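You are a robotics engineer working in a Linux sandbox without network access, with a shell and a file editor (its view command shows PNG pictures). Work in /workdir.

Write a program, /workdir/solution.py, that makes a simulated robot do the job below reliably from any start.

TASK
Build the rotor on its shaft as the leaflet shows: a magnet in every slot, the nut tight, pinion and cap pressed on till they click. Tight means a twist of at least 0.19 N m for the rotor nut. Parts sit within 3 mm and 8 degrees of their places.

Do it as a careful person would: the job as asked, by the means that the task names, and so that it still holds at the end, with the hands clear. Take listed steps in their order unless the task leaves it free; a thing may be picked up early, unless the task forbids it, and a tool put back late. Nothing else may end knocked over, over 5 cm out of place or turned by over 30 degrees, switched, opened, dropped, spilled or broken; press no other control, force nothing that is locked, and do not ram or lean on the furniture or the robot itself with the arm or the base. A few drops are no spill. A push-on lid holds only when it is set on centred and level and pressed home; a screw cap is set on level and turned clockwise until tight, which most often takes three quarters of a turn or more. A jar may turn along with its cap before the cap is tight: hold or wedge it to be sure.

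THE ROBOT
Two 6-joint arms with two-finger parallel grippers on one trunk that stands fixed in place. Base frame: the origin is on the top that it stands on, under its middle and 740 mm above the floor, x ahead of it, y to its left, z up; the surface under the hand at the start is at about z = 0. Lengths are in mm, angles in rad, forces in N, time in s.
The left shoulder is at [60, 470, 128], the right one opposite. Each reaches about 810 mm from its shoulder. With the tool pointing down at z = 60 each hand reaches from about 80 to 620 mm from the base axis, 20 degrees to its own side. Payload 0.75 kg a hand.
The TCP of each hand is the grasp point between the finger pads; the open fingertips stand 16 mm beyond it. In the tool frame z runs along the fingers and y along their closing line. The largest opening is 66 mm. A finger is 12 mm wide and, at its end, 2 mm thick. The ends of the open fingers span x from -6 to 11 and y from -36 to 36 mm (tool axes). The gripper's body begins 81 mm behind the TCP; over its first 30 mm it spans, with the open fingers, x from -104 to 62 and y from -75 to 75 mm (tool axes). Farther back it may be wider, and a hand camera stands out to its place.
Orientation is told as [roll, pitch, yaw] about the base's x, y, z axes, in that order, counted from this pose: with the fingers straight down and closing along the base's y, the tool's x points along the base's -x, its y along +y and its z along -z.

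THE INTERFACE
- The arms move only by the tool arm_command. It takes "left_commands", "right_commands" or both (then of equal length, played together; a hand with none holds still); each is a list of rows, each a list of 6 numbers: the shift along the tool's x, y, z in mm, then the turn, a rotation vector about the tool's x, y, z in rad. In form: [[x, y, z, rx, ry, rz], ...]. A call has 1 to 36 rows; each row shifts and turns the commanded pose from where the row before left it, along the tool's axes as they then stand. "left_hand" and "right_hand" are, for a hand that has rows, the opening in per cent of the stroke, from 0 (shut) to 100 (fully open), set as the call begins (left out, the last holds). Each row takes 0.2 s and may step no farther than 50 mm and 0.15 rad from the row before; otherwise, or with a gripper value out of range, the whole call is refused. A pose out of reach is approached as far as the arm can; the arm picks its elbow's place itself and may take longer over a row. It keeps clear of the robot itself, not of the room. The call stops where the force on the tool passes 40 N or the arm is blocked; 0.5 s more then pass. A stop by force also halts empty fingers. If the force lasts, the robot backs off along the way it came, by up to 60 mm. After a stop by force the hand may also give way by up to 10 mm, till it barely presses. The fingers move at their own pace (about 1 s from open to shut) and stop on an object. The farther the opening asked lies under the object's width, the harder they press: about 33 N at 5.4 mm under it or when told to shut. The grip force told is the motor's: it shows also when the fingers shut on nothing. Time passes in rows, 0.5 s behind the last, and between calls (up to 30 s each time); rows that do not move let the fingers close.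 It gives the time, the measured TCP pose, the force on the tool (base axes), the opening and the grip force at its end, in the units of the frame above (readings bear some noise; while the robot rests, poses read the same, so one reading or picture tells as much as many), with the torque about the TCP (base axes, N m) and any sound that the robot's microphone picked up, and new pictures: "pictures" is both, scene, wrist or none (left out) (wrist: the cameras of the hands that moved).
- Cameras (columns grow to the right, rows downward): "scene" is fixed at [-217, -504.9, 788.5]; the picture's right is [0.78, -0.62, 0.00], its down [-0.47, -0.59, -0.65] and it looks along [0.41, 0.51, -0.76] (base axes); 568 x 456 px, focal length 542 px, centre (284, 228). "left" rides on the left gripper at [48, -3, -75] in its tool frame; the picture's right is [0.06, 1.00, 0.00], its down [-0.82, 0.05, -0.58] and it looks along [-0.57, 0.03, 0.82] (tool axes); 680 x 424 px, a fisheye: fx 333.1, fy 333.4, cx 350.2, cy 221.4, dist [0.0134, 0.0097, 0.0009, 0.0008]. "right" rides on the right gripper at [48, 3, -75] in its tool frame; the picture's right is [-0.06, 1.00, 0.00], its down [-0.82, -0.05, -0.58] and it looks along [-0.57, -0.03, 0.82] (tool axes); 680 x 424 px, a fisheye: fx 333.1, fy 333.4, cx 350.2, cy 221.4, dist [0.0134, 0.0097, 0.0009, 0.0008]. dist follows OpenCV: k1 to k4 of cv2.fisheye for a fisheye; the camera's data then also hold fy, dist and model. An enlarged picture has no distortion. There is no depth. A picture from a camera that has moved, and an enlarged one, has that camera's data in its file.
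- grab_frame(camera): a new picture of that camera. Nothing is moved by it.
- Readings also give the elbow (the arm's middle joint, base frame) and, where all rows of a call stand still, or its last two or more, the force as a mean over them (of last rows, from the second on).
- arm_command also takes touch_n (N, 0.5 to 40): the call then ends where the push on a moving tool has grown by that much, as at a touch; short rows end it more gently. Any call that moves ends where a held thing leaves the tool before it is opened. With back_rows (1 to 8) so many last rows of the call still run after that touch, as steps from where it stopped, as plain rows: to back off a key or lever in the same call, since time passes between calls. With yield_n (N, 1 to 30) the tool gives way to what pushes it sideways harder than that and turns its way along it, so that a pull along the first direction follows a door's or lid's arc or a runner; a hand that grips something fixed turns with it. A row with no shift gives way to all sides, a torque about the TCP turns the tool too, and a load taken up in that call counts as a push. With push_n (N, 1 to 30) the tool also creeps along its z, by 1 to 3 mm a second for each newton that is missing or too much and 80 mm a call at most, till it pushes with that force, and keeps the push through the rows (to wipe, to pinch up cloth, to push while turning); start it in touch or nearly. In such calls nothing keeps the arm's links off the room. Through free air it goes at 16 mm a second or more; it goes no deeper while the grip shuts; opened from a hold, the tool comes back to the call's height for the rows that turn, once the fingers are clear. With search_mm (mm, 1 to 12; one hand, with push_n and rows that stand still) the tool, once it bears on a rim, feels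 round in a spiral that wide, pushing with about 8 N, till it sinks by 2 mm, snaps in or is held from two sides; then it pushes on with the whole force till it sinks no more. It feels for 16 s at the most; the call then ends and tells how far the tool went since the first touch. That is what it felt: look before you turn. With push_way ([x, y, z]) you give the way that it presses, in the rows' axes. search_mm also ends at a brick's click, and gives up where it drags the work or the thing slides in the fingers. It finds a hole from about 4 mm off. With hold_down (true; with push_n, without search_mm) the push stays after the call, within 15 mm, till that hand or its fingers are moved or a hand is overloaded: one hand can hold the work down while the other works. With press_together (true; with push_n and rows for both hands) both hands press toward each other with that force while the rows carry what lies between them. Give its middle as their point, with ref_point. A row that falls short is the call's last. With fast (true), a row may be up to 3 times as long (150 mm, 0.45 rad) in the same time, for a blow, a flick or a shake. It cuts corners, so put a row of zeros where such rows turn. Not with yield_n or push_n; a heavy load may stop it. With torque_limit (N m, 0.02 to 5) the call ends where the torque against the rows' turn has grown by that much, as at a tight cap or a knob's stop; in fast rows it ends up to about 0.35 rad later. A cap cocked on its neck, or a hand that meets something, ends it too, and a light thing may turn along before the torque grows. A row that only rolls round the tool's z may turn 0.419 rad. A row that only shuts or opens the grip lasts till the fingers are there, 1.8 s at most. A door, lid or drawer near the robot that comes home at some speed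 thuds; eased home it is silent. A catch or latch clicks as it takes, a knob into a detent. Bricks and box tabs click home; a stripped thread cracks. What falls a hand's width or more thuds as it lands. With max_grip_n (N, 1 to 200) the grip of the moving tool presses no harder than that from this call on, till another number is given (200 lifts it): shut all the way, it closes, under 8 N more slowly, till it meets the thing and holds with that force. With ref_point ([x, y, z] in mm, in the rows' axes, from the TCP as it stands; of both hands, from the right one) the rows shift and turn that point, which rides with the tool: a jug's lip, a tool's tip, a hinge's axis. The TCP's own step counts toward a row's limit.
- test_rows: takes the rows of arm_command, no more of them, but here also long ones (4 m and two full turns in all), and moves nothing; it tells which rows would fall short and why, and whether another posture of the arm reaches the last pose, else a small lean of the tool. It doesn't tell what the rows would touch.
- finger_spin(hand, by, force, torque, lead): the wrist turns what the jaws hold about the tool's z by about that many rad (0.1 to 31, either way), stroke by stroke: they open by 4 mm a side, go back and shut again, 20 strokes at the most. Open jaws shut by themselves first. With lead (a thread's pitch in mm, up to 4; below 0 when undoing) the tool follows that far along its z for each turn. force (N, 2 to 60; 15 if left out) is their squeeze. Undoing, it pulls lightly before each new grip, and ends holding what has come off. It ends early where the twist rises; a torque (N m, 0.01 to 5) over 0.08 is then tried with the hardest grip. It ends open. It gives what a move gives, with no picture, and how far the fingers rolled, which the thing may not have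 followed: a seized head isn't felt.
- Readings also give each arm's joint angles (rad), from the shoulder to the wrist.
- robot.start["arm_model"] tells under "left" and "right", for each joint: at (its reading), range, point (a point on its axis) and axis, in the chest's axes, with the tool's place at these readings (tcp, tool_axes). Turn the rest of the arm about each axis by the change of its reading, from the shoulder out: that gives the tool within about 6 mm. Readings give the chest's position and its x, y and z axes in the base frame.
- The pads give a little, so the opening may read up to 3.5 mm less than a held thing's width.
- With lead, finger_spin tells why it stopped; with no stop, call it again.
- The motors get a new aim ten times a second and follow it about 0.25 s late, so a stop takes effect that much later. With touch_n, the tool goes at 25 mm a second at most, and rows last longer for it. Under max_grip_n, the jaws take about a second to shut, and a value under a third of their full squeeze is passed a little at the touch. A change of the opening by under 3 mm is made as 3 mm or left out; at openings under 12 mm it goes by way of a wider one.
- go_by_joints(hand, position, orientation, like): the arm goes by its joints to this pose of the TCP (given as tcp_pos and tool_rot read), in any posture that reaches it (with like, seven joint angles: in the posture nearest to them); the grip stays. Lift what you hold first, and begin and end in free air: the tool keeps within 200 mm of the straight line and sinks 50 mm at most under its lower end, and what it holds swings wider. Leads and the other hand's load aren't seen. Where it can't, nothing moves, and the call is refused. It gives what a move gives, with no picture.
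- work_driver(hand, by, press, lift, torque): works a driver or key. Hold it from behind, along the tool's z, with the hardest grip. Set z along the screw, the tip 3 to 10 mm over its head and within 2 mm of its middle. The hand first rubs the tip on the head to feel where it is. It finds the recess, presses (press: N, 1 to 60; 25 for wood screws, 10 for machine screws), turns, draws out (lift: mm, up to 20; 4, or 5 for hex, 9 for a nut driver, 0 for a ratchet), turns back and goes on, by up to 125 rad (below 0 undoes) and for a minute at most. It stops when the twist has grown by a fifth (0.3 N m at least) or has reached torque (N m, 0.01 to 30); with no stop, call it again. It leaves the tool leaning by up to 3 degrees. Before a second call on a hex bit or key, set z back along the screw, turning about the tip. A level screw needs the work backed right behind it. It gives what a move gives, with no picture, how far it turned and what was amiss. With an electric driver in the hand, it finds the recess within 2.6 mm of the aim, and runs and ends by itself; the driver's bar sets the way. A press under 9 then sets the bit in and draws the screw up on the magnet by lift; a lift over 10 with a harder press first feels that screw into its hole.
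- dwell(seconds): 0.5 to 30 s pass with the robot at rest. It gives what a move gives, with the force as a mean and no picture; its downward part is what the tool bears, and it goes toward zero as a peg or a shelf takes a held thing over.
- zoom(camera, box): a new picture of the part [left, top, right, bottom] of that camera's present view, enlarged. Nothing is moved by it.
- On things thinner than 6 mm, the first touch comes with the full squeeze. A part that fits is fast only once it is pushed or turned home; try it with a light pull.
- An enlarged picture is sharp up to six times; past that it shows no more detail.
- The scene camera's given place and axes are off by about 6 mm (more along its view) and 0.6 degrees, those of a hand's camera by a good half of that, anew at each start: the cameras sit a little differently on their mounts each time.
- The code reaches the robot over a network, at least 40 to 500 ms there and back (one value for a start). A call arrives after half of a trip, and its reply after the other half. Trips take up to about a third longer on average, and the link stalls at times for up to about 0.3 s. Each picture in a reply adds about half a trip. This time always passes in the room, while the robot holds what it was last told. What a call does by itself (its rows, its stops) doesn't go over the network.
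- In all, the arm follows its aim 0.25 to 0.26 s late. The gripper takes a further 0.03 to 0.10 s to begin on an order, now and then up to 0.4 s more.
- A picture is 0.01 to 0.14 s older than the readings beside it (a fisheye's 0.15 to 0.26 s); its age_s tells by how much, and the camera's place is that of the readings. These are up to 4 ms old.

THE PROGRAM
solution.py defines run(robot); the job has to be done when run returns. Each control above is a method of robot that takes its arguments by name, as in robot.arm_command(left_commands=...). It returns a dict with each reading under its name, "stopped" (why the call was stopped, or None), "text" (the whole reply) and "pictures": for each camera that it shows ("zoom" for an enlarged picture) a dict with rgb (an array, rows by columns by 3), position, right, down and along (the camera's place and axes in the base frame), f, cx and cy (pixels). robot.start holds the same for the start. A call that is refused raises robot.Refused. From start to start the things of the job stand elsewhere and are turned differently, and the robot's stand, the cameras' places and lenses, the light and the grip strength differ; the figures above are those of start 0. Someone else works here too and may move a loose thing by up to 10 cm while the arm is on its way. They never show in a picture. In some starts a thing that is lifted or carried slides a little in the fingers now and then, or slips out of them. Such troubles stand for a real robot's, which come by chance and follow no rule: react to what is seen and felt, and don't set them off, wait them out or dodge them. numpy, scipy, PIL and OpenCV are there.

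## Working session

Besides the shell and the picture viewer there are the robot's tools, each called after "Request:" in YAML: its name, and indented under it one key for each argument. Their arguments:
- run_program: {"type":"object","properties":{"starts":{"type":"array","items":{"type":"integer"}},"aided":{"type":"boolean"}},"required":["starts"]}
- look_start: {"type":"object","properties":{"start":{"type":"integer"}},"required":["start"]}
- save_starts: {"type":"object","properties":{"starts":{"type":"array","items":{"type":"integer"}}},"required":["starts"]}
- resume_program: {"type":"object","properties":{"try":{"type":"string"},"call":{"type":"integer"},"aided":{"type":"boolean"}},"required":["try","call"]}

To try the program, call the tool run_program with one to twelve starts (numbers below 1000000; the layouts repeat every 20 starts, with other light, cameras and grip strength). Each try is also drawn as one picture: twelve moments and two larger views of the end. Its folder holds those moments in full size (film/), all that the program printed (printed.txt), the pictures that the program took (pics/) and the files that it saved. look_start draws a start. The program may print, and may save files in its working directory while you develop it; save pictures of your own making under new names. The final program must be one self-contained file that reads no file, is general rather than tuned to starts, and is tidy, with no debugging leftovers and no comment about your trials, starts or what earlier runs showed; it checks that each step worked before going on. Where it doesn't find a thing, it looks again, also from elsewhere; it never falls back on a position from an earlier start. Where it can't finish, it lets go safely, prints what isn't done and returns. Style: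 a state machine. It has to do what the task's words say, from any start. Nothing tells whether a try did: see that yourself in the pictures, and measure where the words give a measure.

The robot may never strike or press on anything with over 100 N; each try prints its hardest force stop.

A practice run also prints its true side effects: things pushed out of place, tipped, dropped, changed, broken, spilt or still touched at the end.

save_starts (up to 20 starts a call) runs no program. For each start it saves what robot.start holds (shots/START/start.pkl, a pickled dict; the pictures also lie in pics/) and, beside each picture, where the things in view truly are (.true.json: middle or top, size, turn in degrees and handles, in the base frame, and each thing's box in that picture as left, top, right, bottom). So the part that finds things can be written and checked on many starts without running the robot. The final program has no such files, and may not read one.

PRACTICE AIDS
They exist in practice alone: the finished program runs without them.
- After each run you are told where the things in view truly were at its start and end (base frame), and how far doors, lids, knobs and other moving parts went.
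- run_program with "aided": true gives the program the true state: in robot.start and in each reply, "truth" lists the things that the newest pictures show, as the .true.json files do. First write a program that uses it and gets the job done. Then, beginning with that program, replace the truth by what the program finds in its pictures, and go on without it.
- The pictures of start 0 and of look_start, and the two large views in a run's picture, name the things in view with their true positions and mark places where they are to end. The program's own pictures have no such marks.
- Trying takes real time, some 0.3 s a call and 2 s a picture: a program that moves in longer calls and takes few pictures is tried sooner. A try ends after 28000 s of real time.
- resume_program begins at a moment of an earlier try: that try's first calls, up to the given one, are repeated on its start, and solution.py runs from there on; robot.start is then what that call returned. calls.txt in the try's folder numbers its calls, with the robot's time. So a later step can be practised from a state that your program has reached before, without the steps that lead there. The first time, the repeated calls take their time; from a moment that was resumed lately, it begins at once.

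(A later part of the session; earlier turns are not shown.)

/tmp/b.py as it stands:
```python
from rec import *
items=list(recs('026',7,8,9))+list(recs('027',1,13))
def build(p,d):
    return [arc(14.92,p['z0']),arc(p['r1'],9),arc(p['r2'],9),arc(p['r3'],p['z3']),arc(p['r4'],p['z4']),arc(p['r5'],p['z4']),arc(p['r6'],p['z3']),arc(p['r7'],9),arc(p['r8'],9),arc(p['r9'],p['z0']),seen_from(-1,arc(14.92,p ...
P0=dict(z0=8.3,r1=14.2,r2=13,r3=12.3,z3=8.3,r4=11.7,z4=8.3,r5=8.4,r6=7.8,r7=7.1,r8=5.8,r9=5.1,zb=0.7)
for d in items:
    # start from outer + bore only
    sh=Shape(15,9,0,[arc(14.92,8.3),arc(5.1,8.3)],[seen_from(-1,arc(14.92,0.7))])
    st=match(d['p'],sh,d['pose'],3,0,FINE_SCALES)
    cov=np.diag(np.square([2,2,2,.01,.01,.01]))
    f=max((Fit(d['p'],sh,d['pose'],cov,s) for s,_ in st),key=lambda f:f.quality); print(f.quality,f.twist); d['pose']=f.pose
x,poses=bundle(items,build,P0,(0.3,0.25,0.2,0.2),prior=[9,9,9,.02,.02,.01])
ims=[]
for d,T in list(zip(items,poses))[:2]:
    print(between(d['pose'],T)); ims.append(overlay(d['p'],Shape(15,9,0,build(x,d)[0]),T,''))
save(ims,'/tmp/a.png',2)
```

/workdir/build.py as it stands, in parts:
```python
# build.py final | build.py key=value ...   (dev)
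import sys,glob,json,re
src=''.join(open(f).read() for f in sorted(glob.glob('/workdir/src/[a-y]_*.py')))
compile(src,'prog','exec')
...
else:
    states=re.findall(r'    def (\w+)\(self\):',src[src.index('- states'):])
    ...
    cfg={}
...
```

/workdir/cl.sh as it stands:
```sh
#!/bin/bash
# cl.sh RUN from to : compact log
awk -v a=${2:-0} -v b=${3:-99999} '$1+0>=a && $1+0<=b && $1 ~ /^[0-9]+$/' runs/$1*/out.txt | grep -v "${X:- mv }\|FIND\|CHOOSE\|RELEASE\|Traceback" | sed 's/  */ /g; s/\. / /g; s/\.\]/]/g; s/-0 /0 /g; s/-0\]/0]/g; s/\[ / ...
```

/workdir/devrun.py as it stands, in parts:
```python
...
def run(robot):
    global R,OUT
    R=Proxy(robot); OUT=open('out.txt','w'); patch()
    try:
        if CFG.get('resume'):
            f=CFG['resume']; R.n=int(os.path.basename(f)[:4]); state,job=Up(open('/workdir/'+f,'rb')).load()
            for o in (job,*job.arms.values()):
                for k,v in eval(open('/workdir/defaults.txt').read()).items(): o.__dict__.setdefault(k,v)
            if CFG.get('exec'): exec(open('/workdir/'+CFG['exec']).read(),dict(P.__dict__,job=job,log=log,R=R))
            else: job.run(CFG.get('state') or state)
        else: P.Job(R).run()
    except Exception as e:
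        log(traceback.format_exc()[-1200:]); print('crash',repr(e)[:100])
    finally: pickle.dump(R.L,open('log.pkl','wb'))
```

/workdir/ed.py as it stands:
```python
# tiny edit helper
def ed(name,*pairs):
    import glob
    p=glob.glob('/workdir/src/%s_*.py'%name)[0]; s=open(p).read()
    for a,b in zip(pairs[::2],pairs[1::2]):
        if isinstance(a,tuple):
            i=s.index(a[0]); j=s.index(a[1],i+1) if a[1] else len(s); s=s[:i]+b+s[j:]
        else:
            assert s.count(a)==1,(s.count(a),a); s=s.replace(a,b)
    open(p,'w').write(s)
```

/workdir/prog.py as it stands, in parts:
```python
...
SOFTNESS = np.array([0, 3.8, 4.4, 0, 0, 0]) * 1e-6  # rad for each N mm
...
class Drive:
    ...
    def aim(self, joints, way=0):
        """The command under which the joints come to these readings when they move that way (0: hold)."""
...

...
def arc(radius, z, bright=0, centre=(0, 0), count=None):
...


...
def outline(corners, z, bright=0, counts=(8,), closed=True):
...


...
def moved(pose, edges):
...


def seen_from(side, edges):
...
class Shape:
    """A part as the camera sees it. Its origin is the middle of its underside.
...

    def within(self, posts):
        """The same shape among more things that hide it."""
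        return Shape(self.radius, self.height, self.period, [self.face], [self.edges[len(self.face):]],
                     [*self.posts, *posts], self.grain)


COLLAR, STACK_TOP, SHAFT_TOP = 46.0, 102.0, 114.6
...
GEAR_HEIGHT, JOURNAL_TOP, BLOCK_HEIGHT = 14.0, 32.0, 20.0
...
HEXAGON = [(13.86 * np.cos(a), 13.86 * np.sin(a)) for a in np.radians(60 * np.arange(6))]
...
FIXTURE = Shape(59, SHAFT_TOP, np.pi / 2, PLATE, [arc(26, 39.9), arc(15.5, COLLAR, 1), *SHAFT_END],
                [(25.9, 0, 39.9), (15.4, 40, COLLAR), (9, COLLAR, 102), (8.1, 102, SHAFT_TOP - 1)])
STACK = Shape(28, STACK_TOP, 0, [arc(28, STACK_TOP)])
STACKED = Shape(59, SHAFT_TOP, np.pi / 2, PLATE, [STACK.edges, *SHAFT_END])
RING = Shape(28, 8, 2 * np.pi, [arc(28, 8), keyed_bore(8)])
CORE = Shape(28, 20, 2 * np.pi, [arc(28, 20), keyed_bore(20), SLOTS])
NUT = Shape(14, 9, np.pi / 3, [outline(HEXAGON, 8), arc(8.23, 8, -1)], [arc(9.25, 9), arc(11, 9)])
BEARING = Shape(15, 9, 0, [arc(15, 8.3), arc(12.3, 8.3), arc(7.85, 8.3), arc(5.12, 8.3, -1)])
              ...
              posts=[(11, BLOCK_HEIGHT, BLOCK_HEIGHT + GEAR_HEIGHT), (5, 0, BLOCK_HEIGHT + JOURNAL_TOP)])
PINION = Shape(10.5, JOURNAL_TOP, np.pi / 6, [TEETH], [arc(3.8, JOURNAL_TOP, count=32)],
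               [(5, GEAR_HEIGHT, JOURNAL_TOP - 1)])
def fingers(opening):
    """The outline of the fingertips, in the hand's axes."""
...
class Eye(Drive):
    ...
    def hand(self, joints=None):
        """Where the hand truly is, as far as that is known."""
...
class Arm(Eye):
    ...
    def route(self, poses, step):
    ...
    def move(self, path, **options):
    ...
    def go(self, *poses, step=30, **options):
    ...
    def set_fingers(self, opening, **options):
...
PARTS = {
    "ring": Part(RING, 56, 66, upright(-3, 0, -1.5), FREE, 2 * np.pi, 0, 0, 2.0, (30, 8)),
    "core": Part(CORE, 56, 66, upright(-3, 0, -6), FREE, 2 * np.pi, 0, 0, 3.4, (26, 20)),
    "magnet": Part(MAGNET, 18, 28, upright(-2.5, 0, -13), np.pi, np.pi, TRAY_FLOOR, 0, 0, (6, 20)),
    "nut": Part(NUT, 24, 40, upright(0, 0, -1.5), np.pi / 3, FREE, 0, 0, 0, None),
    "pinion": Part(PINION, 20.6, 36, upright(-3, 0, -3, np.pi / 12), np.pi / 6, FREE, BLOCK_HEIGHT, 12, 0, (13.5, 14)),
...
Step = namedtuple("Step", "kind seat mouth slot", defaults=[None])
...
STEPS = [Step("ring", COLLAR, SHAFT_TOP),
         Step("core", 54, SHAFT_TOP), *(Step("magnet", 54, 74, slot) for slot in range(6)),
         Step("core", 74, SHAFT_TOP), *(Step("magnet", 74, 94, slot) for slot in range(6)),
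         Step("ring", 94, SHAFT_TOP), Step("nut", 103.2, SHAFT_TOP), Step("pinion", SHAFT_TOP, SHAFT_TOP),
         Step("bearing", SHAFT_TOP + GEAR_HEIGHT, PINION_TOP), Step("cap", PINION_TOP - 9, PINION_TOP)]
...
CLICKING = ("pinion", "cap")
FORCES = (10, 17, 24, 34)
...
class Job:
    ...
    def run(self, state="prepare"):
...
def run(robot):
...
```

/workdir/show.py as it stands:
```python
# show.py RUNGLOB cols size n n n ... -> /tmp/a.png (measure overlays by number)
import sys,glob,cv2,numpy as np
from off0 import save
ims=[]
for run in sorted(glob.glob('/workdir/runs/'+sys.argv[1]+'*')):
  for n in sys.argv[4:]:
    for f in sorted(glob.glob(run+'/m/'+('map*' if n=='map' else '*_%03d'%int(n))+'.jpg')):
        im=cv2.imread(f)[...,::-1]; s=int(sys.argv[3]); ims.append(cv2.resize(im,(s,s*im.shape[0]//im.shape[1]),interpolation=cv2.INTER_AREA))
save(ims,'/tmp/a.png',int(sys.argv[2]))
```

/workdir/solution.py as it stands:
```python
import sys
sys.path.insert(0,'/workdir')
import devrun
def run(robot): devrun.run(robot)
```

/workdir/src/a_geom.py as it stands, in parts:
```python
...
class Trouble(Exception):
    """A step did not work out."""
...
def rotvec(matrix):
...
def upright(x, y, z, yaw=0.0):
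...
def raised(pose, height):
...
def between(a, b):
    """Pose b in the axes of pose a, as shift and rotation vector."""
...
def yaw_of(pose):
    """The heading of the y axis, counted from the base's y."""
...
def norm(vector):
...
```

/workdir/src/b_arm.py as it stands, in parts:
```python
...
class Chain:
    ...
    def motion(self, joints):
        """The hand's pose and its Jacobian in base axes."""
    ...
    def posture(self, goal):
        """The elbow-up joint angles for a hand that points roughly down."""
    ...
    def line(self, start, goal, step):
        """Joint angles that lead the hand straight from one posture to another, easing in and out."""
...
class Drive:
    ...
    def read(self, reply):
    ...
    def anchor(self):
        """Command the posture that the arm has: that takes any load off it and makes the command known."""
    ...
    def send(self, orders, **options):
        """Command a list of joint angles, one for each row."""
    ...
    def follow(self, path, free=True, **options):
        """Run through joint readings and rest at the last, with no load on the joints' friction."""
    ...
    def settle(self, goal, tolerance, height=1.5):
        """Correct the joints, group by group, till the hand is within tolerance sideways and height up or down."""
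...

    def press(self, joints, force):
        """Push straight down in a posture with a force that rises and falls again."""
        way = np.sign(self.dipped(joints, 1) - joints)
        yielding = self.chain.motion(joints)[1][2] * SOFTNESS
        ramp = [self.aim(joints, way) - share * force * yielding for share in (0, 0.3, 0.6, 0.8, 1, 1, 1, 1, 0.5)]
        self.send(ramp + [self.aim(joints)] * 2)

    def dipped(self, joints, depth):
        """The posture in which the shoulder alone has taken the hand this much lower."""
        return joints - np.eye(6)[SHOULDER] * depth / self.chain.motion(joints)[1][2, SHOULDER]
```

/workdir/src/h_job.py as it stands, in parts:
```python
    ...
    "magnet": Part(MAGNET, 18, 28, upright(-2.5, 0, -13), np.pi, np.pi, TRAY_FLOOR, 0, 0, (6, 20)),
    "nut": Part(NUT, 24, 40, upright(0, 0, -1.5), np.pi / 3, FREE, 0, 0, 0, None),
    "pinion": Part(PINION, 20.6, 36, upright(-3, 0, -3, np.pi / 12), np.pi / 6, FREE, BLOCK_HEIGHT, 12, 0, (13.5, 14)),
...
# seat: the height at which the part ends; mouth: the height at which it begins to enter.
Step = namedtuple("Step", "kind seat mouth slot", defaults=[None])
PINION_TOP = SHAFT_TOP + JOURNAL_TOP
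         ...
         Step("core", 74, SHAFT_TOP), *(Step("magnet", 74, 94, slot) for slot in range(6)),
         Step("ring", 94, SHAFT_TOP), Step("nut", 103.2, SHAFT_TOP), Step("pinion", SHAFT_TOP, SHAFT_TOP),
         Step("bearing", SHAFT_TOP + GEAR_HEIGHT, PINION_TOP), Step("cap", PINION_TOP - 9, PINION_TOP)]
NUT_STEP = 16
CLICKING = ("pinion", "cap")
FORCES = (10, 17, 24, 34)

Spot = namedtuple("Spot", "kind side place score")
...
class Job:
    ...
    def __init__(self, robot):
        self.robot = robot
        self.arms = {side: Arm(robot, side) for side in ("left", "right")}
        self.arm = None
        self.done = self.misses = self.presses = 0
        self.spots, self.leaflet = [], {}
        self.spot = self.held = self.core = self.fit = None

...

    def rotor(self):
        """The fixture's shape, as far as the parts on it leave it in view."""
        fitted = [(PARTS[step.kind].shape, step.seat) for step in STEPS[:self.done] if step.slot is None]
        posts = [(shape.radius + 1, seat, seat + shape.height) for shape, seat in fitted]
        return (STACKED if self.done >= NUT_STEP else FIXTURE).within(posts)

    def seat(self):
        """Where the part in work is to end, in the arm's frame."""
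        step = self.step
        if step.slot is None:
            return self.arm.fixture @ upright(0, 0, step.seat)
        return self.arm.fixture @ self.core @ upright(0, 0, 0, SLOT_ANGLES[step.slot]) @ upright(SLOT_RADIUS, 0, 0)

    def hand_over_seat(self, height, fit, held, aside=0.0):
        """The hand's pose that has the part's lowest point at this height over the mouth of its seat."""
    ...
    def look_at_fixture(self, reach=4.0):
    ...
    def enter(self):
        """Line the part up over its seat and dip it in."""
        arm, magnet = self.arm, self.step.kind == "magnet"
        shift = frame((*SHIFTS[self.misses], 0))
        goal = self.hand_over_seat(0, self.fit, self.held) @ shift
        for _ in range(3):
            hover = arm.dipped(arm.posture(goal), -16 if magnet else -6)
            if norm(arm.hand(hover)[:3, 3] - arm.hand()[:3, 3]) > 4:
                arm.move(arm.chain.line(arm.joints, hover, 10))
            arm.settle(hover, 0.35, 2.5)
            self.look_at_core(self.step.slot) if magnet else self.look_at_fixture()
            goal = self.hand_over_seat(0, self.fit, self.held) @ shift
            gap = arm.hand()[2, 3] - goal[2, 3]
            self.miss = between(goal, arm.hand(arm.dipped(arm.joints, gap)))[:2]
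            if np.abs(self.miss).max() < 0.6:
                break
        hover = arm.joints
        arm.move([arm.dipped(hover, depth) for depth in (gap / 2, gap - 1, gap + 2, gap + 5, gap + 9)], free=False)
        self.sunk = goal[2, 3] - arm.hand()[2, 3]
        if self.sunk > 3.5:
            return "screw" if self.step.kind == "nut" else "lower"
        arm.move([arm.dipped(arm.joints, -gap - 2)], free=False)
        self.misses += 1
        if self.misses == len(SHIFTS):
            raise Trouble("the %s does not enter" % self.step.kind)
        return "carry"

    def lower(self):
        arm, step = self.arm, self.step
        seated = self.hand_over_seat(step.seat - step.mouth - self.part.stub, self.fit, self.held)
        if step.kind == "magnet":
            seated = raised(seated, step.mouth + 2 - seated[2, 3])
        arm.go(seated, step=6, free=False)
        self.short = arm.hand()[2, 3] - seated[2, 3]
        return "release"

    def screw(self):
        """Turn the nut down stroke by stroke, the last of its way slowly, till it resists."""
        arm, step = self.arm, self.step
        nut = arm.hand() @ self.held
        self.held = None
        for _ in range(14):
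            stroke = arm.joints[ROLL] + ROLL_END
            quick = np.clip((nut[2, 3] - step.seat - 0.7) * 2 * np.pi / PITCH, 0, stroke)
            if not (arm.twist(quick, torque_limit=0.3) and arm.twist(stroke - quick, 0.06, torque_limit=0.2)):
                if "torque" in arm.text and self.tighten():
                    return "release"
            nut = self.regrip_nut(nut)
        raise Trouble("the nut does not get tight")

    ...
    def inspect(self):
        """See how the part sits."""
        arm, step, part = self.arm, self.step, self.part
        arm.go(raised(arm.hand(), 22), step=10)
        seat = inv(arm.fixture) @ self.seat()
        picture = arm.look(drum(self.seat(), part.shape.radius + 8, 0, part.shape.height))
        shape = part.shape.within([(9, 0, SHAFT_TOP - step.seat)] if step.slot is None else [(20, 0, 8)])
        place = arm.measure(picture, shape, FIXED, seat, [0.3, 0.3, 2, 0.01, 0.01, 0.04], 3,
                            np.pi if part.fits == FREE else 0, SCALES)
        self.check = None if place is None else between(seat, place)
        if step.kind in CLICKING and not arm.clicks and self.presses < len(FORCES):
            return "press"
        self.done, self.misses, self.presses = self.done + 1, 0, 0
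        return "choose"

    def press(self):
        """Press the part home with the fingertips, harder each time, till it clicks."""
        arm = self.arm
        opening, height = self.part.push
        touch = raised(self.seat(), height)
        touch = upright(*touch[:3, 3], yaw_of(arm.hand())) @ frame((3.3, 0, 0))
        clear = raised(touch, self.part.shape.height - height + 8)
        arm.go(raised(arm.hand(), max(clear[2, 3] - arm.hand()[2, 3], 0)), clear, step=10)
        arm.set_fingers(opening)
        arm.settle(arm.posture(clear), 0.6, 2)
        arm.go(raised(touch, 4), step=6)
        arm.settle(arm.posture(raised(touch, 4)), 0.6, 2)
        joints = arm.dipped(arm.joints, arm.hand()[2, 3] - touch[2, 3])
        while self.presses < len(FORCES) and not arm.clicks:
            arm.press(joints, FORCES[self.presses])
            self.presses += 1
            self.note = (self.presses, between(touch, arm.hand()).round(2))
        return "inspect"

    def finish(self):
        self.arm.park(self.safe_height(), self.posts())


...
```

View /tmp/a.png

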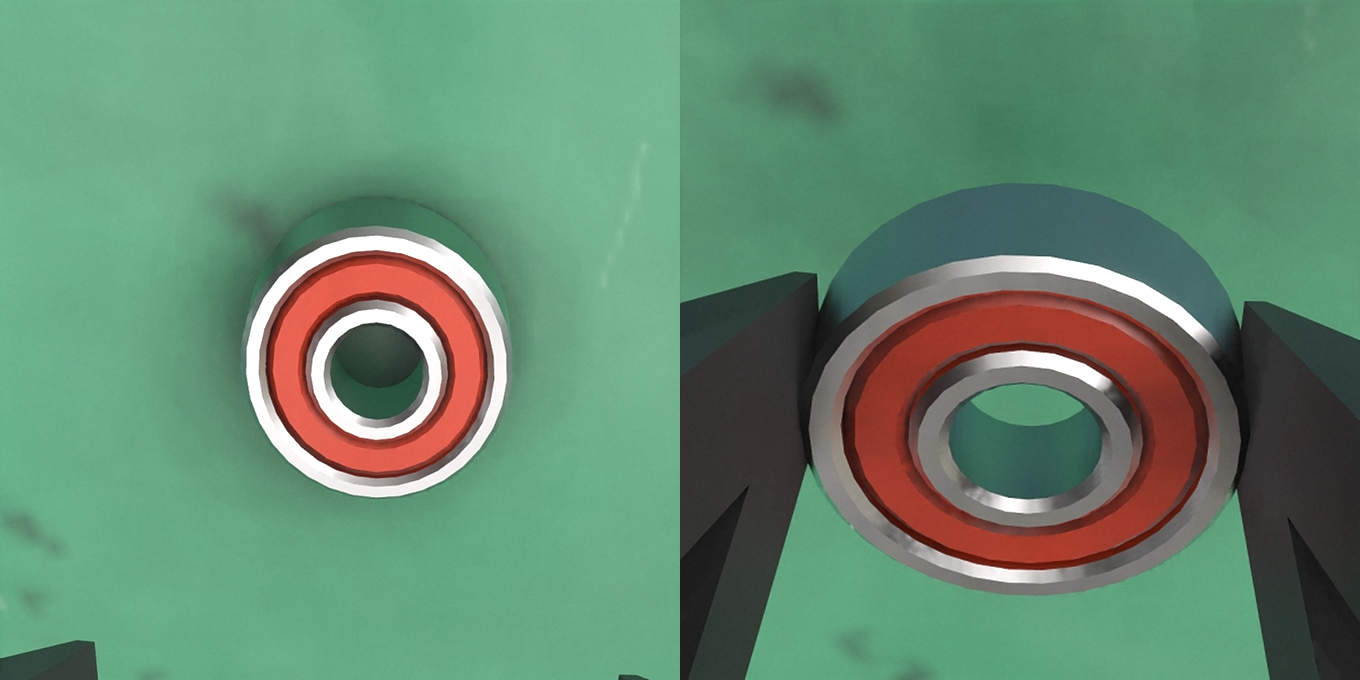

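```bash
cd /workdir && python3 - < /tmp/b.py
```

```text
0.7019230769230769 [ 0.05  0.21  0.23  0.   -0.    0.  ]
0.9875 [ 0.21  0.36  0.5  -0.   -0.   -0.  ]
0.9375 [ 0.18  0.33  0.45 -0.    0.    0.  ]
0.95 [ 0.2   0.36  0.47 -0.   -0.    0.  ]
0.9625 [ 0.29  0.51  0.65  0.   -0.   -0.  ]
z0=8.33(0.01) r1=14.24(0.01) r2=12.89(0.01) r3=12.23(0.01) z3=8.27(0.02) r4=11.81(0.02) z4=8.23(0.03) r5=8.69(0.02) r6=8.30(0.03) r7=11.56(0.33) r8=11.48(1.04) r9=9.04(4.54) zb=-0.92(8.00)
g0 n221 f0.98 ok0.95 | g1 n217 f0.90 ok0.88 | g2 n223 f0.96 ok0.96 | g3 n239 f0.99 ok0.87 | g4 n235 f0.54 ok0.34 | g5 n170 f0.78 ok0.38 | g6 n155 f0.94 ok0.00 | g7 n155 f0.70 ok0.00 | g8 n100 f0.06 ok0.00 | g9 n100 f0.87 ok0.00 | g10 n105 f0.19 ok0.00 | g11 n45 f0.42 ok0.00
[ 0.08  0.16  0.89 -0.01 -0.    0.  ]
[-0.02 -0.05 -0.06 -0.   -0.    0.  ]
```

```bash
cd /workdir && sed -i 's/^from rec import \*/from rec import *\n_a=arc\ndef arc(r,z): return _a(r,z,count=48)/' /tmp/b.py && python3 - < /tmp/b.py
```

```text
0.6724137931034483 [ 0.08  0.33  0.53  0.   -0.   -0.  ]
1.0 [ 0.23  0.39  0.54 -0.   -0.   -0.  ]
0.90625 [ 0.17  0.31  0.43 -0.    0.    0.  ]
0.9166666666666666 [ 0.19  0.33  0.45 -0.    0.   -0.  ]
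0.9270833333333334 [ 0.26  0.48  0.6   0.    0.   -0.  ]
z0=8.32(0.01) r1=14.24(0.01) r2=12.89(0.01) r3=12.22(0.01) z3=8.29(0.01) r4=11.67(0.01) z4=8.12(0.02) r5=8.22(0.01) r6=7.79(0.01) r7=7.13(0.01) r8=5.79(0.01) r9=5.11(0.01) zb=0.65(0.02)
g0 n176 f0.99 ok0.96 | g1 n189 f0.92 ok0.90 | g2 n208 f0.98 ok0.98 | g3 n235 f0.93 ok0.87 | g4 n240 f0.62 ok0.42 | g5 n240 f0.65 ok0.54 | g6 n240 f0.93 ok0.90 | g7 n240 f0.97 ok0.97 | g8 n240 f0.94 ok0.94 | g9 n240 f0.96 ok0.90 | g10 n84 f0.88 ok0.88 | g11 n126 f0.76 ok0.69
[ 0.04  0.06  0.61 -0.01  0.    0.  ]
[-0.05 -0.12 -0.14 -0.   -0.   -0.  ]
```

View /tmp/a.png

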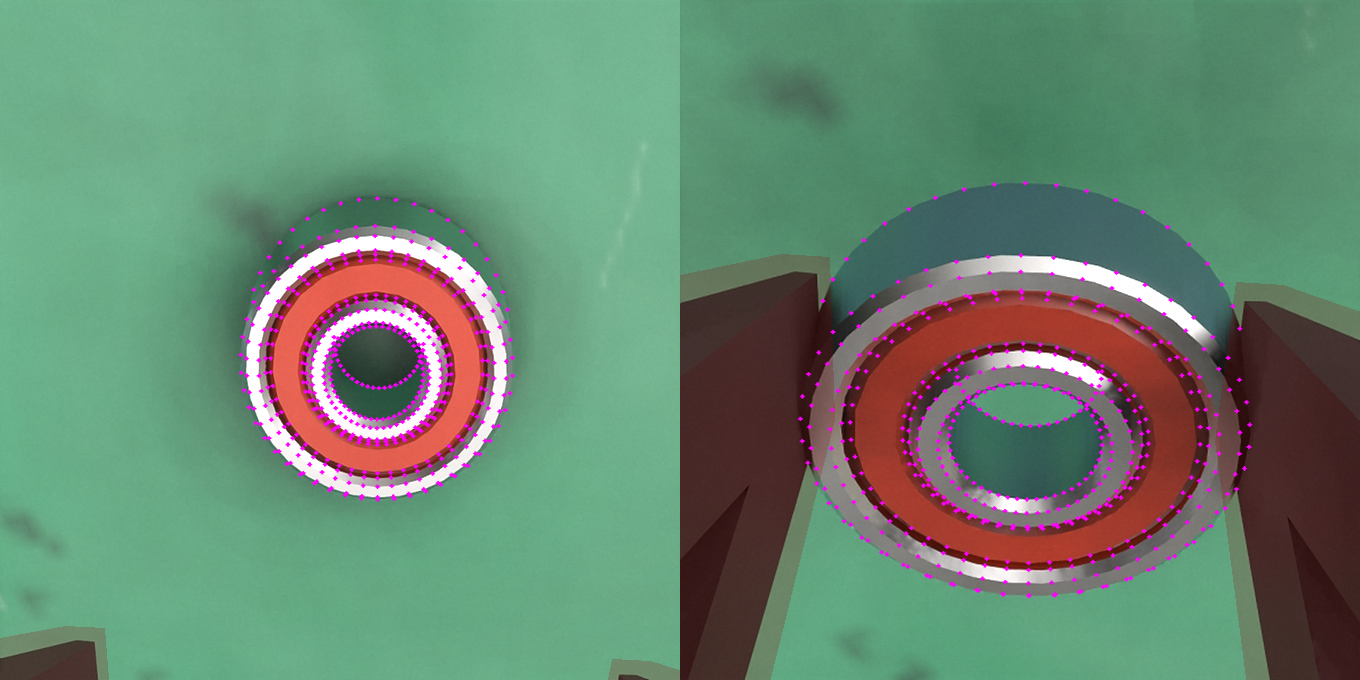

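```bash
cd /workdir && python3 - <<'EOF'
from ed import ed
ed('c',('BEARING = Shape','CAP = '),'''BEARING = Shape(15, 9, 0, [arc(14.92, 8.3), arc(12.22, 8.3), arc(7.8, 8.3), arc(5.11, 8.3)],
                [*(arc(radius, 9) for radius in (14.24, 12.89, 7.13, 5.79)), seen_from(-1, arc(14.92, 0.65))], grain=0.3)
''')
EOF
cat > x1.py <<'EOF'
arm=job.arm
def st(t):
    g2=job.hand_over_seat(0,job.fit,job.held); h=arm.hand(); r=R.L[-1][3] or R.L[-2][3]
    log(t,'rel',(h[:3,3]-g2[:3,3]).round(1),'tilt',(rotvec(h[:3,:3]@g2[:3,:3].T)*1e3).round(),'w',arm.width,r.get(arm.side+'_wrist_force'),r.get(arm.side+'_ft_torque'))
    return h[2,3]-g2[2,3]
goal=job.hand_over_seat(0,job.fit,job.held)
for k in range(4):
  for _ in range(3):
    hover = arm.dipped(arm.posture(goal), -6)
    if norm(arm.hand(hover)[:3, 3] - arm.hand()[:3, 3]) > 4:
        arm.move(arm.chain.line(arm.joints, hover, 10))
    arm.settle(hover, 0.35, 2.5)
    job.look_at_fixture()
    goal = job.hand_over_seat(0, job.fit, job.held)
    gap = arm.hand()[2, 3] - goal[2, 3]
    miss = between(goal, arm.hand(arm.dipped(arm.joints, gap)))[:2]
    log('miss',miss,gap)
    if np.abs(miss).max() < 0.6: break
  hover = arm.joints
  arm.move([arm.dipped(hover, depth) for depth in (gap / 2, gap - 1, gap + 2, gap + 5, gap+9)], free=False); z=st('dipped'); job.look_at_fixture(); st('dipped')
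  if z<-1: break
for f in (5,10,15,20):
    arm.press(arm.joints,f); z=st('press %d'%f)
    if z<-8: break
job.look_at_fixture(); st('looked')
job.run('lower')
EOF
python3 build.py resume=runs/026_start21/ck/0496* exec=x1.py stop=enter,19
```

```text
runs/026_start21/ck/0496_enter_18.pkl
```

Request:
resume_program:
  try: "026_start21"
  call: 496

```text
start 21: the program ran to its end; ended at 1007 s after 42 calls; force stops 0; side effects: ipm bearing is still touched; picture: runs/028_start21/film.png
truly, at the start (base frame, mm): brass end ring middle [40.0, 95.0, 4.0], turned -160.0 degrees; brass end ring middle [41.0, 322.0, 4.0], turned 154.0 degrees; slotted rotor core middle [153.0, 143.0, 10.0], turned -172.0 degrees; slotted rotor core middle [251.0, 319.0, 10.0], turned -179.0 degrees; rotor magnet middle [63.0, -90.0, 16.0], turned -81.0 degrees; rotor magnet middle [68.0, -126.0, 16.0], turned -81.0 degrees; rotor magnet middle [73.0, -161.0, 16.0], turned -81.0 degrees; rotor magnet middle [79.0, -197.0, 16.0], turned -81.0 degrees; rotor magnet middle [84.0, -233.0, 16.0], turned -81.0 degrees; rotor magnet middle [89.0, -268.0, 16.0], turned -81.0 degrees; rotor magnet middle [128.0, -80.0, 16.0], turned -81.0 degrees; rotor magnet middle [133.0, -116.0, 16.0], turned -81.0 degrees; rotor magnet middle [138.0, -152.0, 16.0], turned -81.0 degrees; rotor magnet middle [144.0, -187.0, 16.0], turned -81.0 degrees; rotor magnet middle [149.0, -223.0, 16.0], turned -81.0 degrees; rotor magnet middle [154.0, -259.0, 16.0], turned -81.0 degrees
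truly, at the end (base frame, mm): brass end ring middle [201.0, 40.0, 98.0], turned 180.0 degrees; brass end ring middle [200.0, 40.0, 50.0], turned 179.0 degrees; slotted rotor core middle [201.0, 40.0, 64.0], turned -178.0 degrees; slotted rotor core middle [201.0, 40.0, 84.0], turned 180.0 degrees; pinion bearing middle [205.0, 45.0, 151.0], turned -53.0 degrees; rotor nut middle [200.0, 40.0, 107.0], turned 96.0 degrees; sun pinion middle [200.0, 40.0, 124.0], turned -149.0 degrees; retaining cap middle [210.0, -228.0, 8.0], turned -116.0 degrees; rotor shaft middle [200.0, 40.0, 63.0], turned -180.0 degrees; pinion block middle [275.0, -87.0, 10.0], turned -85.0 degrees; leaflet middle [459.0, -66.0, 133.0], turned -102.0 degrees; magnet comb middle [108.0, -174.0, 6.0], turned -81.0 degrees
crash Trouble('the bearing does not show in the fingers')
```

```bash
cd /workdir && W=200 ./cl.sh 028; tail -5 runs/028*/out.txt | grep -v '^ *[0-9]'
```

```text
 502 954.9 see 001 l hand r15 q0.93 v0.85 s2 hand[0 0 0 0 0 0] own[-0.2 0 0.4 0.4 -2.1 -3.8]
 502 954.9 see 002 l fixture r59 q0.98 v0.69 s0 hand[0.4 -0.2 0.1 -0.1 0 -1.5] own[0 0 0 0 0 0]
 502 954.9 miss [0.05 -0.44] 6.7335081404268635
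 503 957.5 dipped rel [-0.7 -1.5 -0.6] tilt [-3 3 -3] w 28.8 [-2.3, 4.0, 3.1] [-0.26, 0.03, -0.01]
 504 957.5 see 003 l hand r15 q0.92 v0.85 s1 hand[0 0 0 0 0.1 0 ] own[0 0 -0.1 0.1 2.2 -1.8]
 504 957.5 see 004 l fixture r59 q0.71 v0.68 s15 hand[-0.5 -0.1 -0.3 1 -0.2 -1.4] own[0 0 0 -0.3 -0.3 0 ]
 504 957.5 dipped rel [-0.9 -1.1 -1 ] tilt [-1 2 -6] w 28.8 None None
 506 959.2 see 005 l hand r15 q0.92 v0.84 s0 hand[0 0 0 0 0.1 0 ] own[0 0 0 -0.1 0.9 1.1]
 506 959.2 see 006 l fixture r59 q0.99 v0.69 s5 hand[0.3 0 0.2 -0.6 -0.9 1.2] own[0 0 0 0.1 0.2 0 ]
 506 959.2 miss [0.08 0.21] 4.389795173374779
 507 961.8 dipped rel [0.8 0 0.6] tilt [5 2 2] w 28.8 [-2.7, 5.3, 2.5] [0.02, 0.11, 0.01]
 508 961.8 see 007 l hand r15 q0.91 v0.84 s0 hand[0 0 0 0 0 0] own[0 0 0.1 0 0.3 -0.5]
 508 961.8 see 008 l fixture r59 q0.98 v0.68 s0 hand[0.1 0 0 0 -0.1 0 ] own[0 0 0 0 0 0]
 508 961.8 dipped rel [0.9 0 0.7] tilt [5 2 1] w 28.8 None None
 517 974.5 see 009 l hand r15 q0.93 v0.84 s0 hand[0 0 0 0 0 0] own[0 0 0 0 0.3 0.3]
 517 974.5 see 010 l fixture r59 q0.97 v0.69 s0 hand[-0.1 0 -0.2 -0.1 0.6 0.3] own[0 0 0 0 0 0]
 517 974.5 miss [-0.43 0.39] 6.501208978844971
 518 977.1 dipped rel [1.2 -0.5 0.4] tilt [1 -1 5] w 28.8 [-1.8, 3.8, 3.1] [0.15, 0.22, 0.0]
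 519 977.1 see 011 l hand r15 q0.93 v0.85 s0 hand[0 0 0 0 0.1 0 ] own[0 0 0 -0.2 1.9 2.3]
 519 977.1 see 012 l fixture r59 q0.63 v0.68 s8 hand[-0.4 -0.2 0.1 0.2 0.3 -0.9] own[0 0 0 -0.3 -0.2 0 ]
 519 977.1 dipped rel [0.9 -0.2 0.4] tilt [3 0 7] w 28.8 None None
 525 985.1 see 013 l hand r15 q0.94 v0.84 s0 hand[0 0 0 0 0 0] own[0 0 0.1 -0.1 0.7 1.4]
 525 985.1 see 014 l fixture r59 q0.98 v0.66 s3 hand[0.4 0.2 0.2 0 -1.3 0.3] own[0 0 0 0.1 0.1 0 ]
 525 985.1 miss [0.76 0.2 ] 8.006937050021861
 531 993.1 see 015 l hand r15 q0.94 v0.84 s0 hand[0 0 0 0 0 0] own[0 0 0 0 0.5 0.4]
 531 993.1 see 016 l fixture r59 q0.98 v0.69 s1 hand[0 0.1 -0.1 0 0.4 0.3] own[0 0 0 0 0.1 0 ]
 531 993.1 miss [-0.37 0.57] 7.550365283174187
 532 995.6 dipped rel [1.3 0.4 0.5] tilt [1 -2 5] w 28.8 [-3.0, 9.3, 0.9] [-0.3, -0.1, -0.05]
 533 995.6 see 017 l hand r15 q0.92 v0.85 s0 hand[0 0 0 0 0 0] own[0 0 0.1 -0.1 -0.8 1 ]
 533 995.6 see 018 l fixture r59 q0.99 v0.68 s1 hand[0.1 -0.2 -0.1 -0.3 -0.1 -0.1] own[0 0 0 0 0 0]
 533 995.6 dipped rel [1.1 0.3 0.4] tilt [0 -2 5] w 28.8 None None
 534 998.6 press 5 rel [1.1 -0.4 0.5] tilt [-2 -4 4] w 28.8 [2.0, -7.4, 1.6] [0.28, 0.04, 0.03]
 535 1001.4 press 10 rel [1 1.4 -1.6] tilt [5 -3 4] w 28.8 [-2.9, 4.1, -3.8] [0.06, -0.04, 0.0]
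 536 1004.1 press 15 rel [2.5 1.7 -3.2] tilt [7 -9 6] w 28.8 [-0.5, -0.1, -2.0] [-0.05, 0.03, -0.02]
 537 1006.9 press 20 rel [2.7 4.3 -8.5] tilt [17 -8 6] w 29.1 [-0.1, -0.8, -3.7] [0.14, 0.08, 0.01]
 538 1006.9 see 019 l hand r15 q0.20 v0.85 s4 FAIL
 538 1006.9 see 020 l hand r15 q0.42 v0.87 s7 FAIL
 538 1006.9 TROUBLE the bearing does not show in the fingers
    picture = self.look([*drum(arm.fixture, 60, 0, 0), *drum(arm.fixture, 16, 102, self.top())])
  File "/workdir/prog.py", line 1005, in look
    raise Trouble("the %s does not show in the fingers" % self.step.kind)
prog.Trouble: the bearing does not show in the fingers
```

```bash
cd /workdir
python3 - <<'EOF'
from ed import ed
ed('c',('STACKED = ','RING = Shape(28'),'',
('NUT = Shape','BEARING = '),'NUT = Shape(14, 10.2, np.pi / 3, [outline(HEXAGON, 9.2), arc(8.23, 9.2, -1)], [arc(9.25, 10.2), arc(11, 10.2)])\n',
'[arc(3.8, JOURNAL_TOP, count=32)],','[arc(3.8, JOURNAL_TOP, count=32), arc(4.8, JOURNAL_TOP - 1)],',
('    def within(self','\n\nCOLLAR'),'''    def within(self, posts, edges=()):
        """The same shape among more things that hide it, and with their edges."""
        return Shape(self.radius, self.height, self.period, [self.face], [self.edges[len(self.face):], *edges],
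                     [*self.posts, *posts], self.grain)
''')
ed('h',('    def rotor(self)','    def seat('),'''    def rotor(self):
        """The fixture's shape with the parts on it. Only those that sit without play lend it their edges."""
        rotor = FIXTURE
        for step, yaw in zip(STEPS, self.yaws):
            shape = PARTS[step.kind].shape
            if step.slot is None:
                posts = [(radius, step.seat + foot, step.seat + top)
                         for radius, foot, top in [(shape.radius + 1, 0, shape.level), *shape.posts]]
                firm = step.kind in ("nut", "pinion")
                rotor = rotor.within(posts, [moved(upright(0, 0, step.seat, yaw), shape.edges)] * firm)
        return rotor

''','NUT_STEP = 16\n','','Step("nut", 103.2,','Step("nut", STACK_TOP,','upright(0, 0, -1.5), np.pi / 3','upright(0, 0, -2.7), np.pi / 3',
'        self.spots, self.leaflet = [], {}\n','        self.spots, self.yaws, self.leaflet = [], [], {}\n',
'        self.done, self.misses, self.presses = self.done + 1, 0, 0\n','        self.yaws.append(yaw_of(seat if place is None else place))\n        self.done, self.misses, self.presses = self.done + 1, 0, 0\n')
open('defaults.txt','w').write("dict(clicks=0,presses=0)")
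s=open('x1.py').read()
s=s.replace("goal=job.hand_over_seat(0,job.fit,job.held)\n","job.yaws=[0]*16+[np.radians(96-180+30),0.02]\njob.look_at_fixture()\ngoal=job.hand_over_seat(0,job.fit,job.held)\n",1)
s=s.replace("  if z<-1: break\n","  if z<-0.6: break\nelse: raise Trouble('no')\n")
open('x1.py','w').write(s)
EOF
python3 build.py resume=runs/026_start21/ck/0496* exec=x1.py stop=enter,19
```

```text
runs/026_start21/ck/0496_enter_18.pkl
```

Request:
resume_program:
  try: "026_start21"
  call: 496

```text
start 21: the program ran to its end; ended at 1003 s after 30 calls; force stops 0; side effects: ipm cap is still touched; ipm cap does not stay where it was left; picture: runs/029_start21/film.png
truly, at the start (base frame, mm): brass end ring middle [40.0, 95.0, 4.0], turned -160.0 degrees; brass end ring middle [41.0, 322.0, 4.0], turned 154.0 degrees; slotted rotor core middle [153.0, 143.0, 10.0], turned -172.0 degrees; slotted rotor core middle [251.0, 319.0, 10.0], turned -179.0 degrees; rotor magnet middle [63.0, -90.0, 16.0], turned -81.0 degrees; rotor magnet middle [68.0, -126.0, 16.0], turned -81.0 degrees; rotor magnet middle [73.0, -161.0, 16.0], turned -81.0 degrees; rotor magnet middle [79.0, -197.0, 16.0], turned -81.0 degrees; rotor magnet middle [84.0, -233.0, 16.0], turned -81.0 degrees; rotor magnet middle [89.0, -268.0, 16.0], turned -81.0 degrees; rotor magnet middle [128.0, -80.0, 16.0], turned -81.0 degrees; rotor magnet middle [133.0, -116.0, 16.0], turned -81.0 degrees; rotor magnet middle [138.0, -152.0, 16.0], turned -81.0 degrees; rotor magnet middle [144.0, -187.0, 16.0], turned -81.0 degrees; rotor magnet middle [149.0, -223.0, 16.0], turned -81.0 degrees; rotor magnet middle [154.0, -259.0, 16.0], turned -81.0 degrees
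truly, at the end (base frame, mm): brass end ring middle [201.0, 40.0, 98.0], turned 180.0 degrees; brass end ring middle [200.0, 40.0, 50.0], turned 179.0 degrees; slotted rotor core middle [201.0, 40.0, 64.0], turned -179.0 degrees; slotted rotor core middle [201.0, 40.0, 84.0], turned 179.0 degrees; pinion bearing middle [200.0, 40.0, 139.0], turned -55.0 degrees; rotor nut middle [200.0, 40.0, 107.0], turned 96.0 degrees; sun pinion middle [200.0, 40.0, 124.0], turned -149.0 degrees; retaining cap middle [215.0, 48.0, 181.0], turned 155.0 degrees; rotor shaft middle [200.0, 40.0, 63.0], turned -180.0 degrees; pinion block middle [275.0, -87.0, 10.0], turned -85.0 degrees; leaflet middle [459.0, -66.0, 133.0], turned -102.0 degrees; magnet comb middle [108.0, -174.0, 6.0], turned -81.0 degrees
```

```bash
cd /workdir && W=200 ./cl.sh 029; tail -5 runs/029*/out.txt | grep -v '^ *[0-9]'; python3 show.py 029 3 450 2 4 6
```

```text
 497 0.0 see 001 l hand r15 q0.91 v0.84 s2 hand[0 0 0 0 0 0] own[-0.2 0 0.4 0.3 -2.1 -2.8]
 497 0.0 see 002 l fixture r59 q0.75 v0.65 s20 hand[0.3 0.6 0.2 -0.8 0.6 1.2] own[0 0 0 0.1 0.4 0 ]
 505 958.5 see 003 l hand r15 q0.92 v0.85 s0 hand[0 0 0 0 0 0] own[0 0 0 0.1 -0.4 -0.6]
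 505 958.5 see 004 l fixture r59 q0.79 v0.52 s6 hand[0.4 -0.1 -0.1 -3 0.6 0 ] own[0 0 0 0 0.2 0 ]
 505 958.5 miss [0.49 -0.4 ] 7.335006255911509
 506 961.1 dipped rel [-0.3 -1.1 -0.8] tilt [0 12 4] w 28.8 [-2.6, 6.5, 0.9] [-0.24, -0.03, 0.0]
 507 961.1 see 005 l hand r15 q0.92 v0.85 s0 hand[0 0 0 0 0.1 0 ] own[0 0 -0.1 0.1 1.8 -1.7]
 507 961.1 see 006 l fixture r59 q0.65 v0.47 s9 hand[0 -0.1 -0.4 0.4 -1 -1.3] own[0 0 0 -0.2 -0.2 0.1]
 507 961.1 dipped rel [-0.4 -1.3 -1.2] tilt [1 11 1] w 28.8 None None
 508 964.1 press 5 rel [-0.7 -1.1 -1.4] tilt [2 15 1] w 28.8 [-0.8, -2.5, -0.8] [0.1, -0.02, -0.02]
 509 966.9 press 10 rel [-1 -1 -2.8] tilt [5 19 2] w 28.8 [-1.6, 0.7, -5.6] [-0.25, -0.13, 0.01]
 510 969.6 press 15 rel [-0.9 -0.7 -6.1] tilt [9 23 3] w 28.8 [-1.3, 1.3, -7.2] [-0.3, -0.19, 0.02]
 511 972.4 press 20 rel [-1.6 0.5 -11.9] tilt [21 28 5] w 28.8 [-3.6, 5.5, -11.4] [-0.34, -0.03, 0.03]
 512 972.4 see 007 l hand r15 q0.83 v0.84 s21 hand[0 0 0 0 -0.4 0 ] own[-0.1 0 0.9 0.3 -10 -1.1]
 512 972.4 see 008 l fixture r59 q0.76 v0.43 s0 hand[0.2 0 0.1 -0.1 -0.3 -0.4] own[0 0 0 0 0 0]
 512 972.4 looked rel [-1.6 0.7 -10.9] tilt [10 25 4] w 28.8 None None
 512 972.4 LOWER 18 bearing
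 513 974.4 = short 6.992
 514 975.4 INSPECT 18 bearing
 516 977.3 see 009 l fixture r15 q0.92 v1.00 s20 hand[-0.1 0.1 -0.6 0 1.5 0 ] own[0.1 -0.1 5.9 28.3 12.8 0 ]
 516 977.3 = check [0.09 -0.14 5.95 0.03 0.01 0 ]
 519 987.0 see 010 r bench r8.5 q1.00 v1.00 s0 hand[0.1 0.1 0 0.3 -0.3 -0.3] own[2.3 1.9 0 -0.1 -0.1 0 ]
 519 987.0 PICK 19 cap
 524 995.1 see 011 r hand r8.5 q0.97 v0.61 s0 hand[0 0 0 0 0 0] own[0.2 0 0.1 0.1 0 0 ]
 524 995.1 CARRY 19 cap
 526 1002.5 see 012 r hand r8.5 q0.92 v0.61 s0 hand[0 0 0 0 0 0] own[0 0 0 -0.1 0 0 ]
 526 1002.5 see 013 r fixture r59 q0.97 v0.86 s1 hand[-0.3 -0.1 0.1 1.4 -0.2 -1.1] own[0 0 0 0.1 0 0 ]
 526 1002.5 stop
```

View /tmp/a.png

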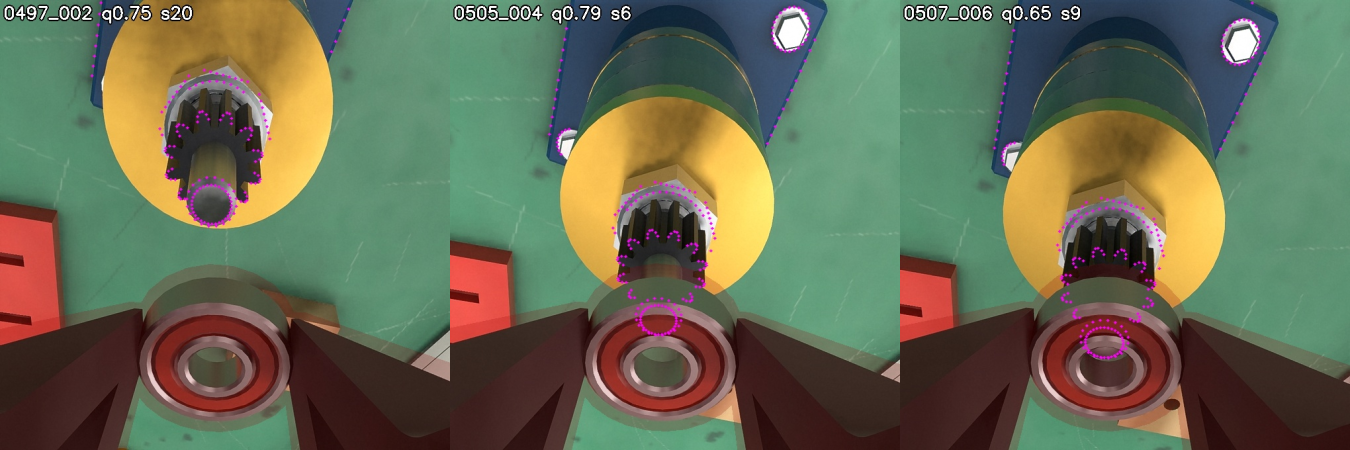

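```bash
cd /workdir
python3 - <<'EOF'
from ed import ed
ed('b',('    def press(self','    def dipped('),'''    def press(self, path, force):
        """Go down through joint readings with a push straight down, which rises at the start and falls at the end."""
        way = np.sign(self.dipped(path[0], 1) - path[0])
        shares = [(path[0], 0), (path[0], 0.35), (path[0], 0.7), *((joints, 1) for joints in path + path[-1:] * 3)]
        orders = [self.aim(joints, way) - share * force * SOFTNESS * self.chain.motion(joints)[1][2]
                  for joints, share in shares]
        self.send(orders + [(orders[-1] + self.aim(path[-1])) / 2] + [self.aim(path[-1])] * 2)

''')
ed('h','''Step = namedtuple("Step", "kind seat mouth slot", defaults=[None])''','''Step = namedtuple("Step", "kind seat mouth slot", defaults=[None])''',
'''        if self.sunk > 3.5:
''','''        if self.sunk > (0.5 if self.step.kind in TIGHT_FITS else 3.5):
''','FORCES = (10, 17, 24, 34)\n','TIGHT_FITS = ("bearing", "cap")\nFORCES = (10, 17, 24, 34)\n',
('        arm.go(seated, step=6, free=False)','    def screw('),'''        if step.kind in TIGHT_FITS:
            arm.press(arm.route([seated], 2), 8)
            arm.anchor()
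            self.look_at_fixture()
        else:
            arm.go(seated, step=6, free=False)
        self.short = arm.hand()[2, 3] - seated[2, 3]
        self.note = between(self.seat(), arm.hand() @ self.held).round(2)
        return "release"

''',
'''        if step.kind in CLICKING and not arm.clicks and self.presses < len(FORCES):
            return "press"
''','''        self.proud = 0 if place is None else place[2, 3] - step.seat
        if (self.proud > 1.2 or step.kind in CLICKING and not arm.clicks) and self.presses < len(FORCES):
            return "press"
''',
('        clear = raised(touch, self.part','    def finish('),'''        over = raised(touch, max(self.proud, 0) + 4)
        clear = raised(touch, max(self.top() + 6 - touch[2, 3], over[2, 3] - touch[2, 3] + 4))
        arm.go(raised(arm.hand(), max(clear[2, 3] - arm.hand()[2, 3], 0)), clear, step=10)
        arm.set_fingers(opening)
        arm.settle(arm.posture(clear), 0.6, 2)
        arm.go(over, step=6)
        arm.settle(arm.posture(over), 0.6, 2)
        path = arm.route([touch], 2)
        arm.follow(path[:2], free=False)
        arm.press(path[1:], FORCES[self.presses])
        arm.anchor()
        self.presses += 1
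        self.note = between(touch, arm.hand()).round(2)
        return "inspect"

''')
open('defaults.txt','w').write("dict(clicks=0,presses=0,yaws=[0]*16+[np.radians(96-180),0.02])")
EOF
python3 build.py resume=runs/026_start21/ck/0496*
```

```text
runs/026_start21/ck/0496_enter_18.pkl
```

Request:
resume_program:
  try: "026_start21"
  call: 496

```text
start 21: the program ran to its end; ended at 1099 s after 92 calls; force stops 0; side effects: none; picture: runs/030_start21/film.png
truly, at the start (base frame, mm): brass end ring middle [40.0, 95.0, 4.0], turned -160.0 degrees; brass end ring middle [41.0, 322.0, 4.0], turned 154.0 degrees; slotted rotor core middle [153.0, 143.0, 10.0], turned -172.0 degrees; slotted rotor core middle [251.0, 319.0, 10.0], turned -179.0 degrees; rotor magnet middle [63.0, -90.0, 16.0], turned -81.0 degrees; rotor magnet middle [68.0, -126.0, 16.0], turned -81.0 degrees; rotor magnet middle [73.0, -161.0, 16.0], turned -81.0 degrees; rotor magnet middle [79.0, -197.0, 16.0], turned -81.0 degrees; rotor magnet middle [84.0, -233.0, 16.0], turned -81.0 degrees; rotor magnet middle [89.0, -268.0, 16.0], turned -81.0 degrees; rotor magnet middle [128.0, -80.0, 16.0], turned -81.0 degrees; rotor magnet middle [133.0, -116.0, 16.0], turned -81.0 degrees; rotor magnet middle [138.0, -152.0, 16.0], turned -81.0 degrees; rotor magnet middle [144.0, -187.0, 16.0], turned -81.0 degrees; rotor magnet middle [149.0, -223.0, 16.0], turned -81.0 degrees; rotor magnet middle [154.0, -259.0, 16.0], turned -81.0 degrees
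truly, at the end (base frame, mm): brass end ring middle [201.0, 40.0, 98.0], turned 180.0 degrees; brass end ring middle [200.0, 40.0, 50.0], turned 179.0 degrees; slotted rotor core middle [201.0, 40.0, 64.0], turned -179.0 degrees; slotted rotor core middle [201.0, 40.0, 84.0], turned 179.0 degrees; pinion bearing middle [200.0, 40.0, 133.0], turned -55.0 degrees; rotor nut middle [200.0, 40.0, 107.0], turned 96.0 degrees; sun pinion middle [200.0, 40.0, 124.0], turned -149.0 degrees; retaining cap middle [200.0, 40.0, 145.0], turned 156.0 degrees; magnet comb middle [108.0, -174.0, 6.0], turned -81.0 degrees; pinion block middle [275.0, -87.0, 10.0], turned -85.0 degrees; rotor shaft middle [200.0, 40.0, 63.0], turned 180.0 degrees; leaflet middle [459.0, -66.0, 133.0], turned -102.0 degrees
```

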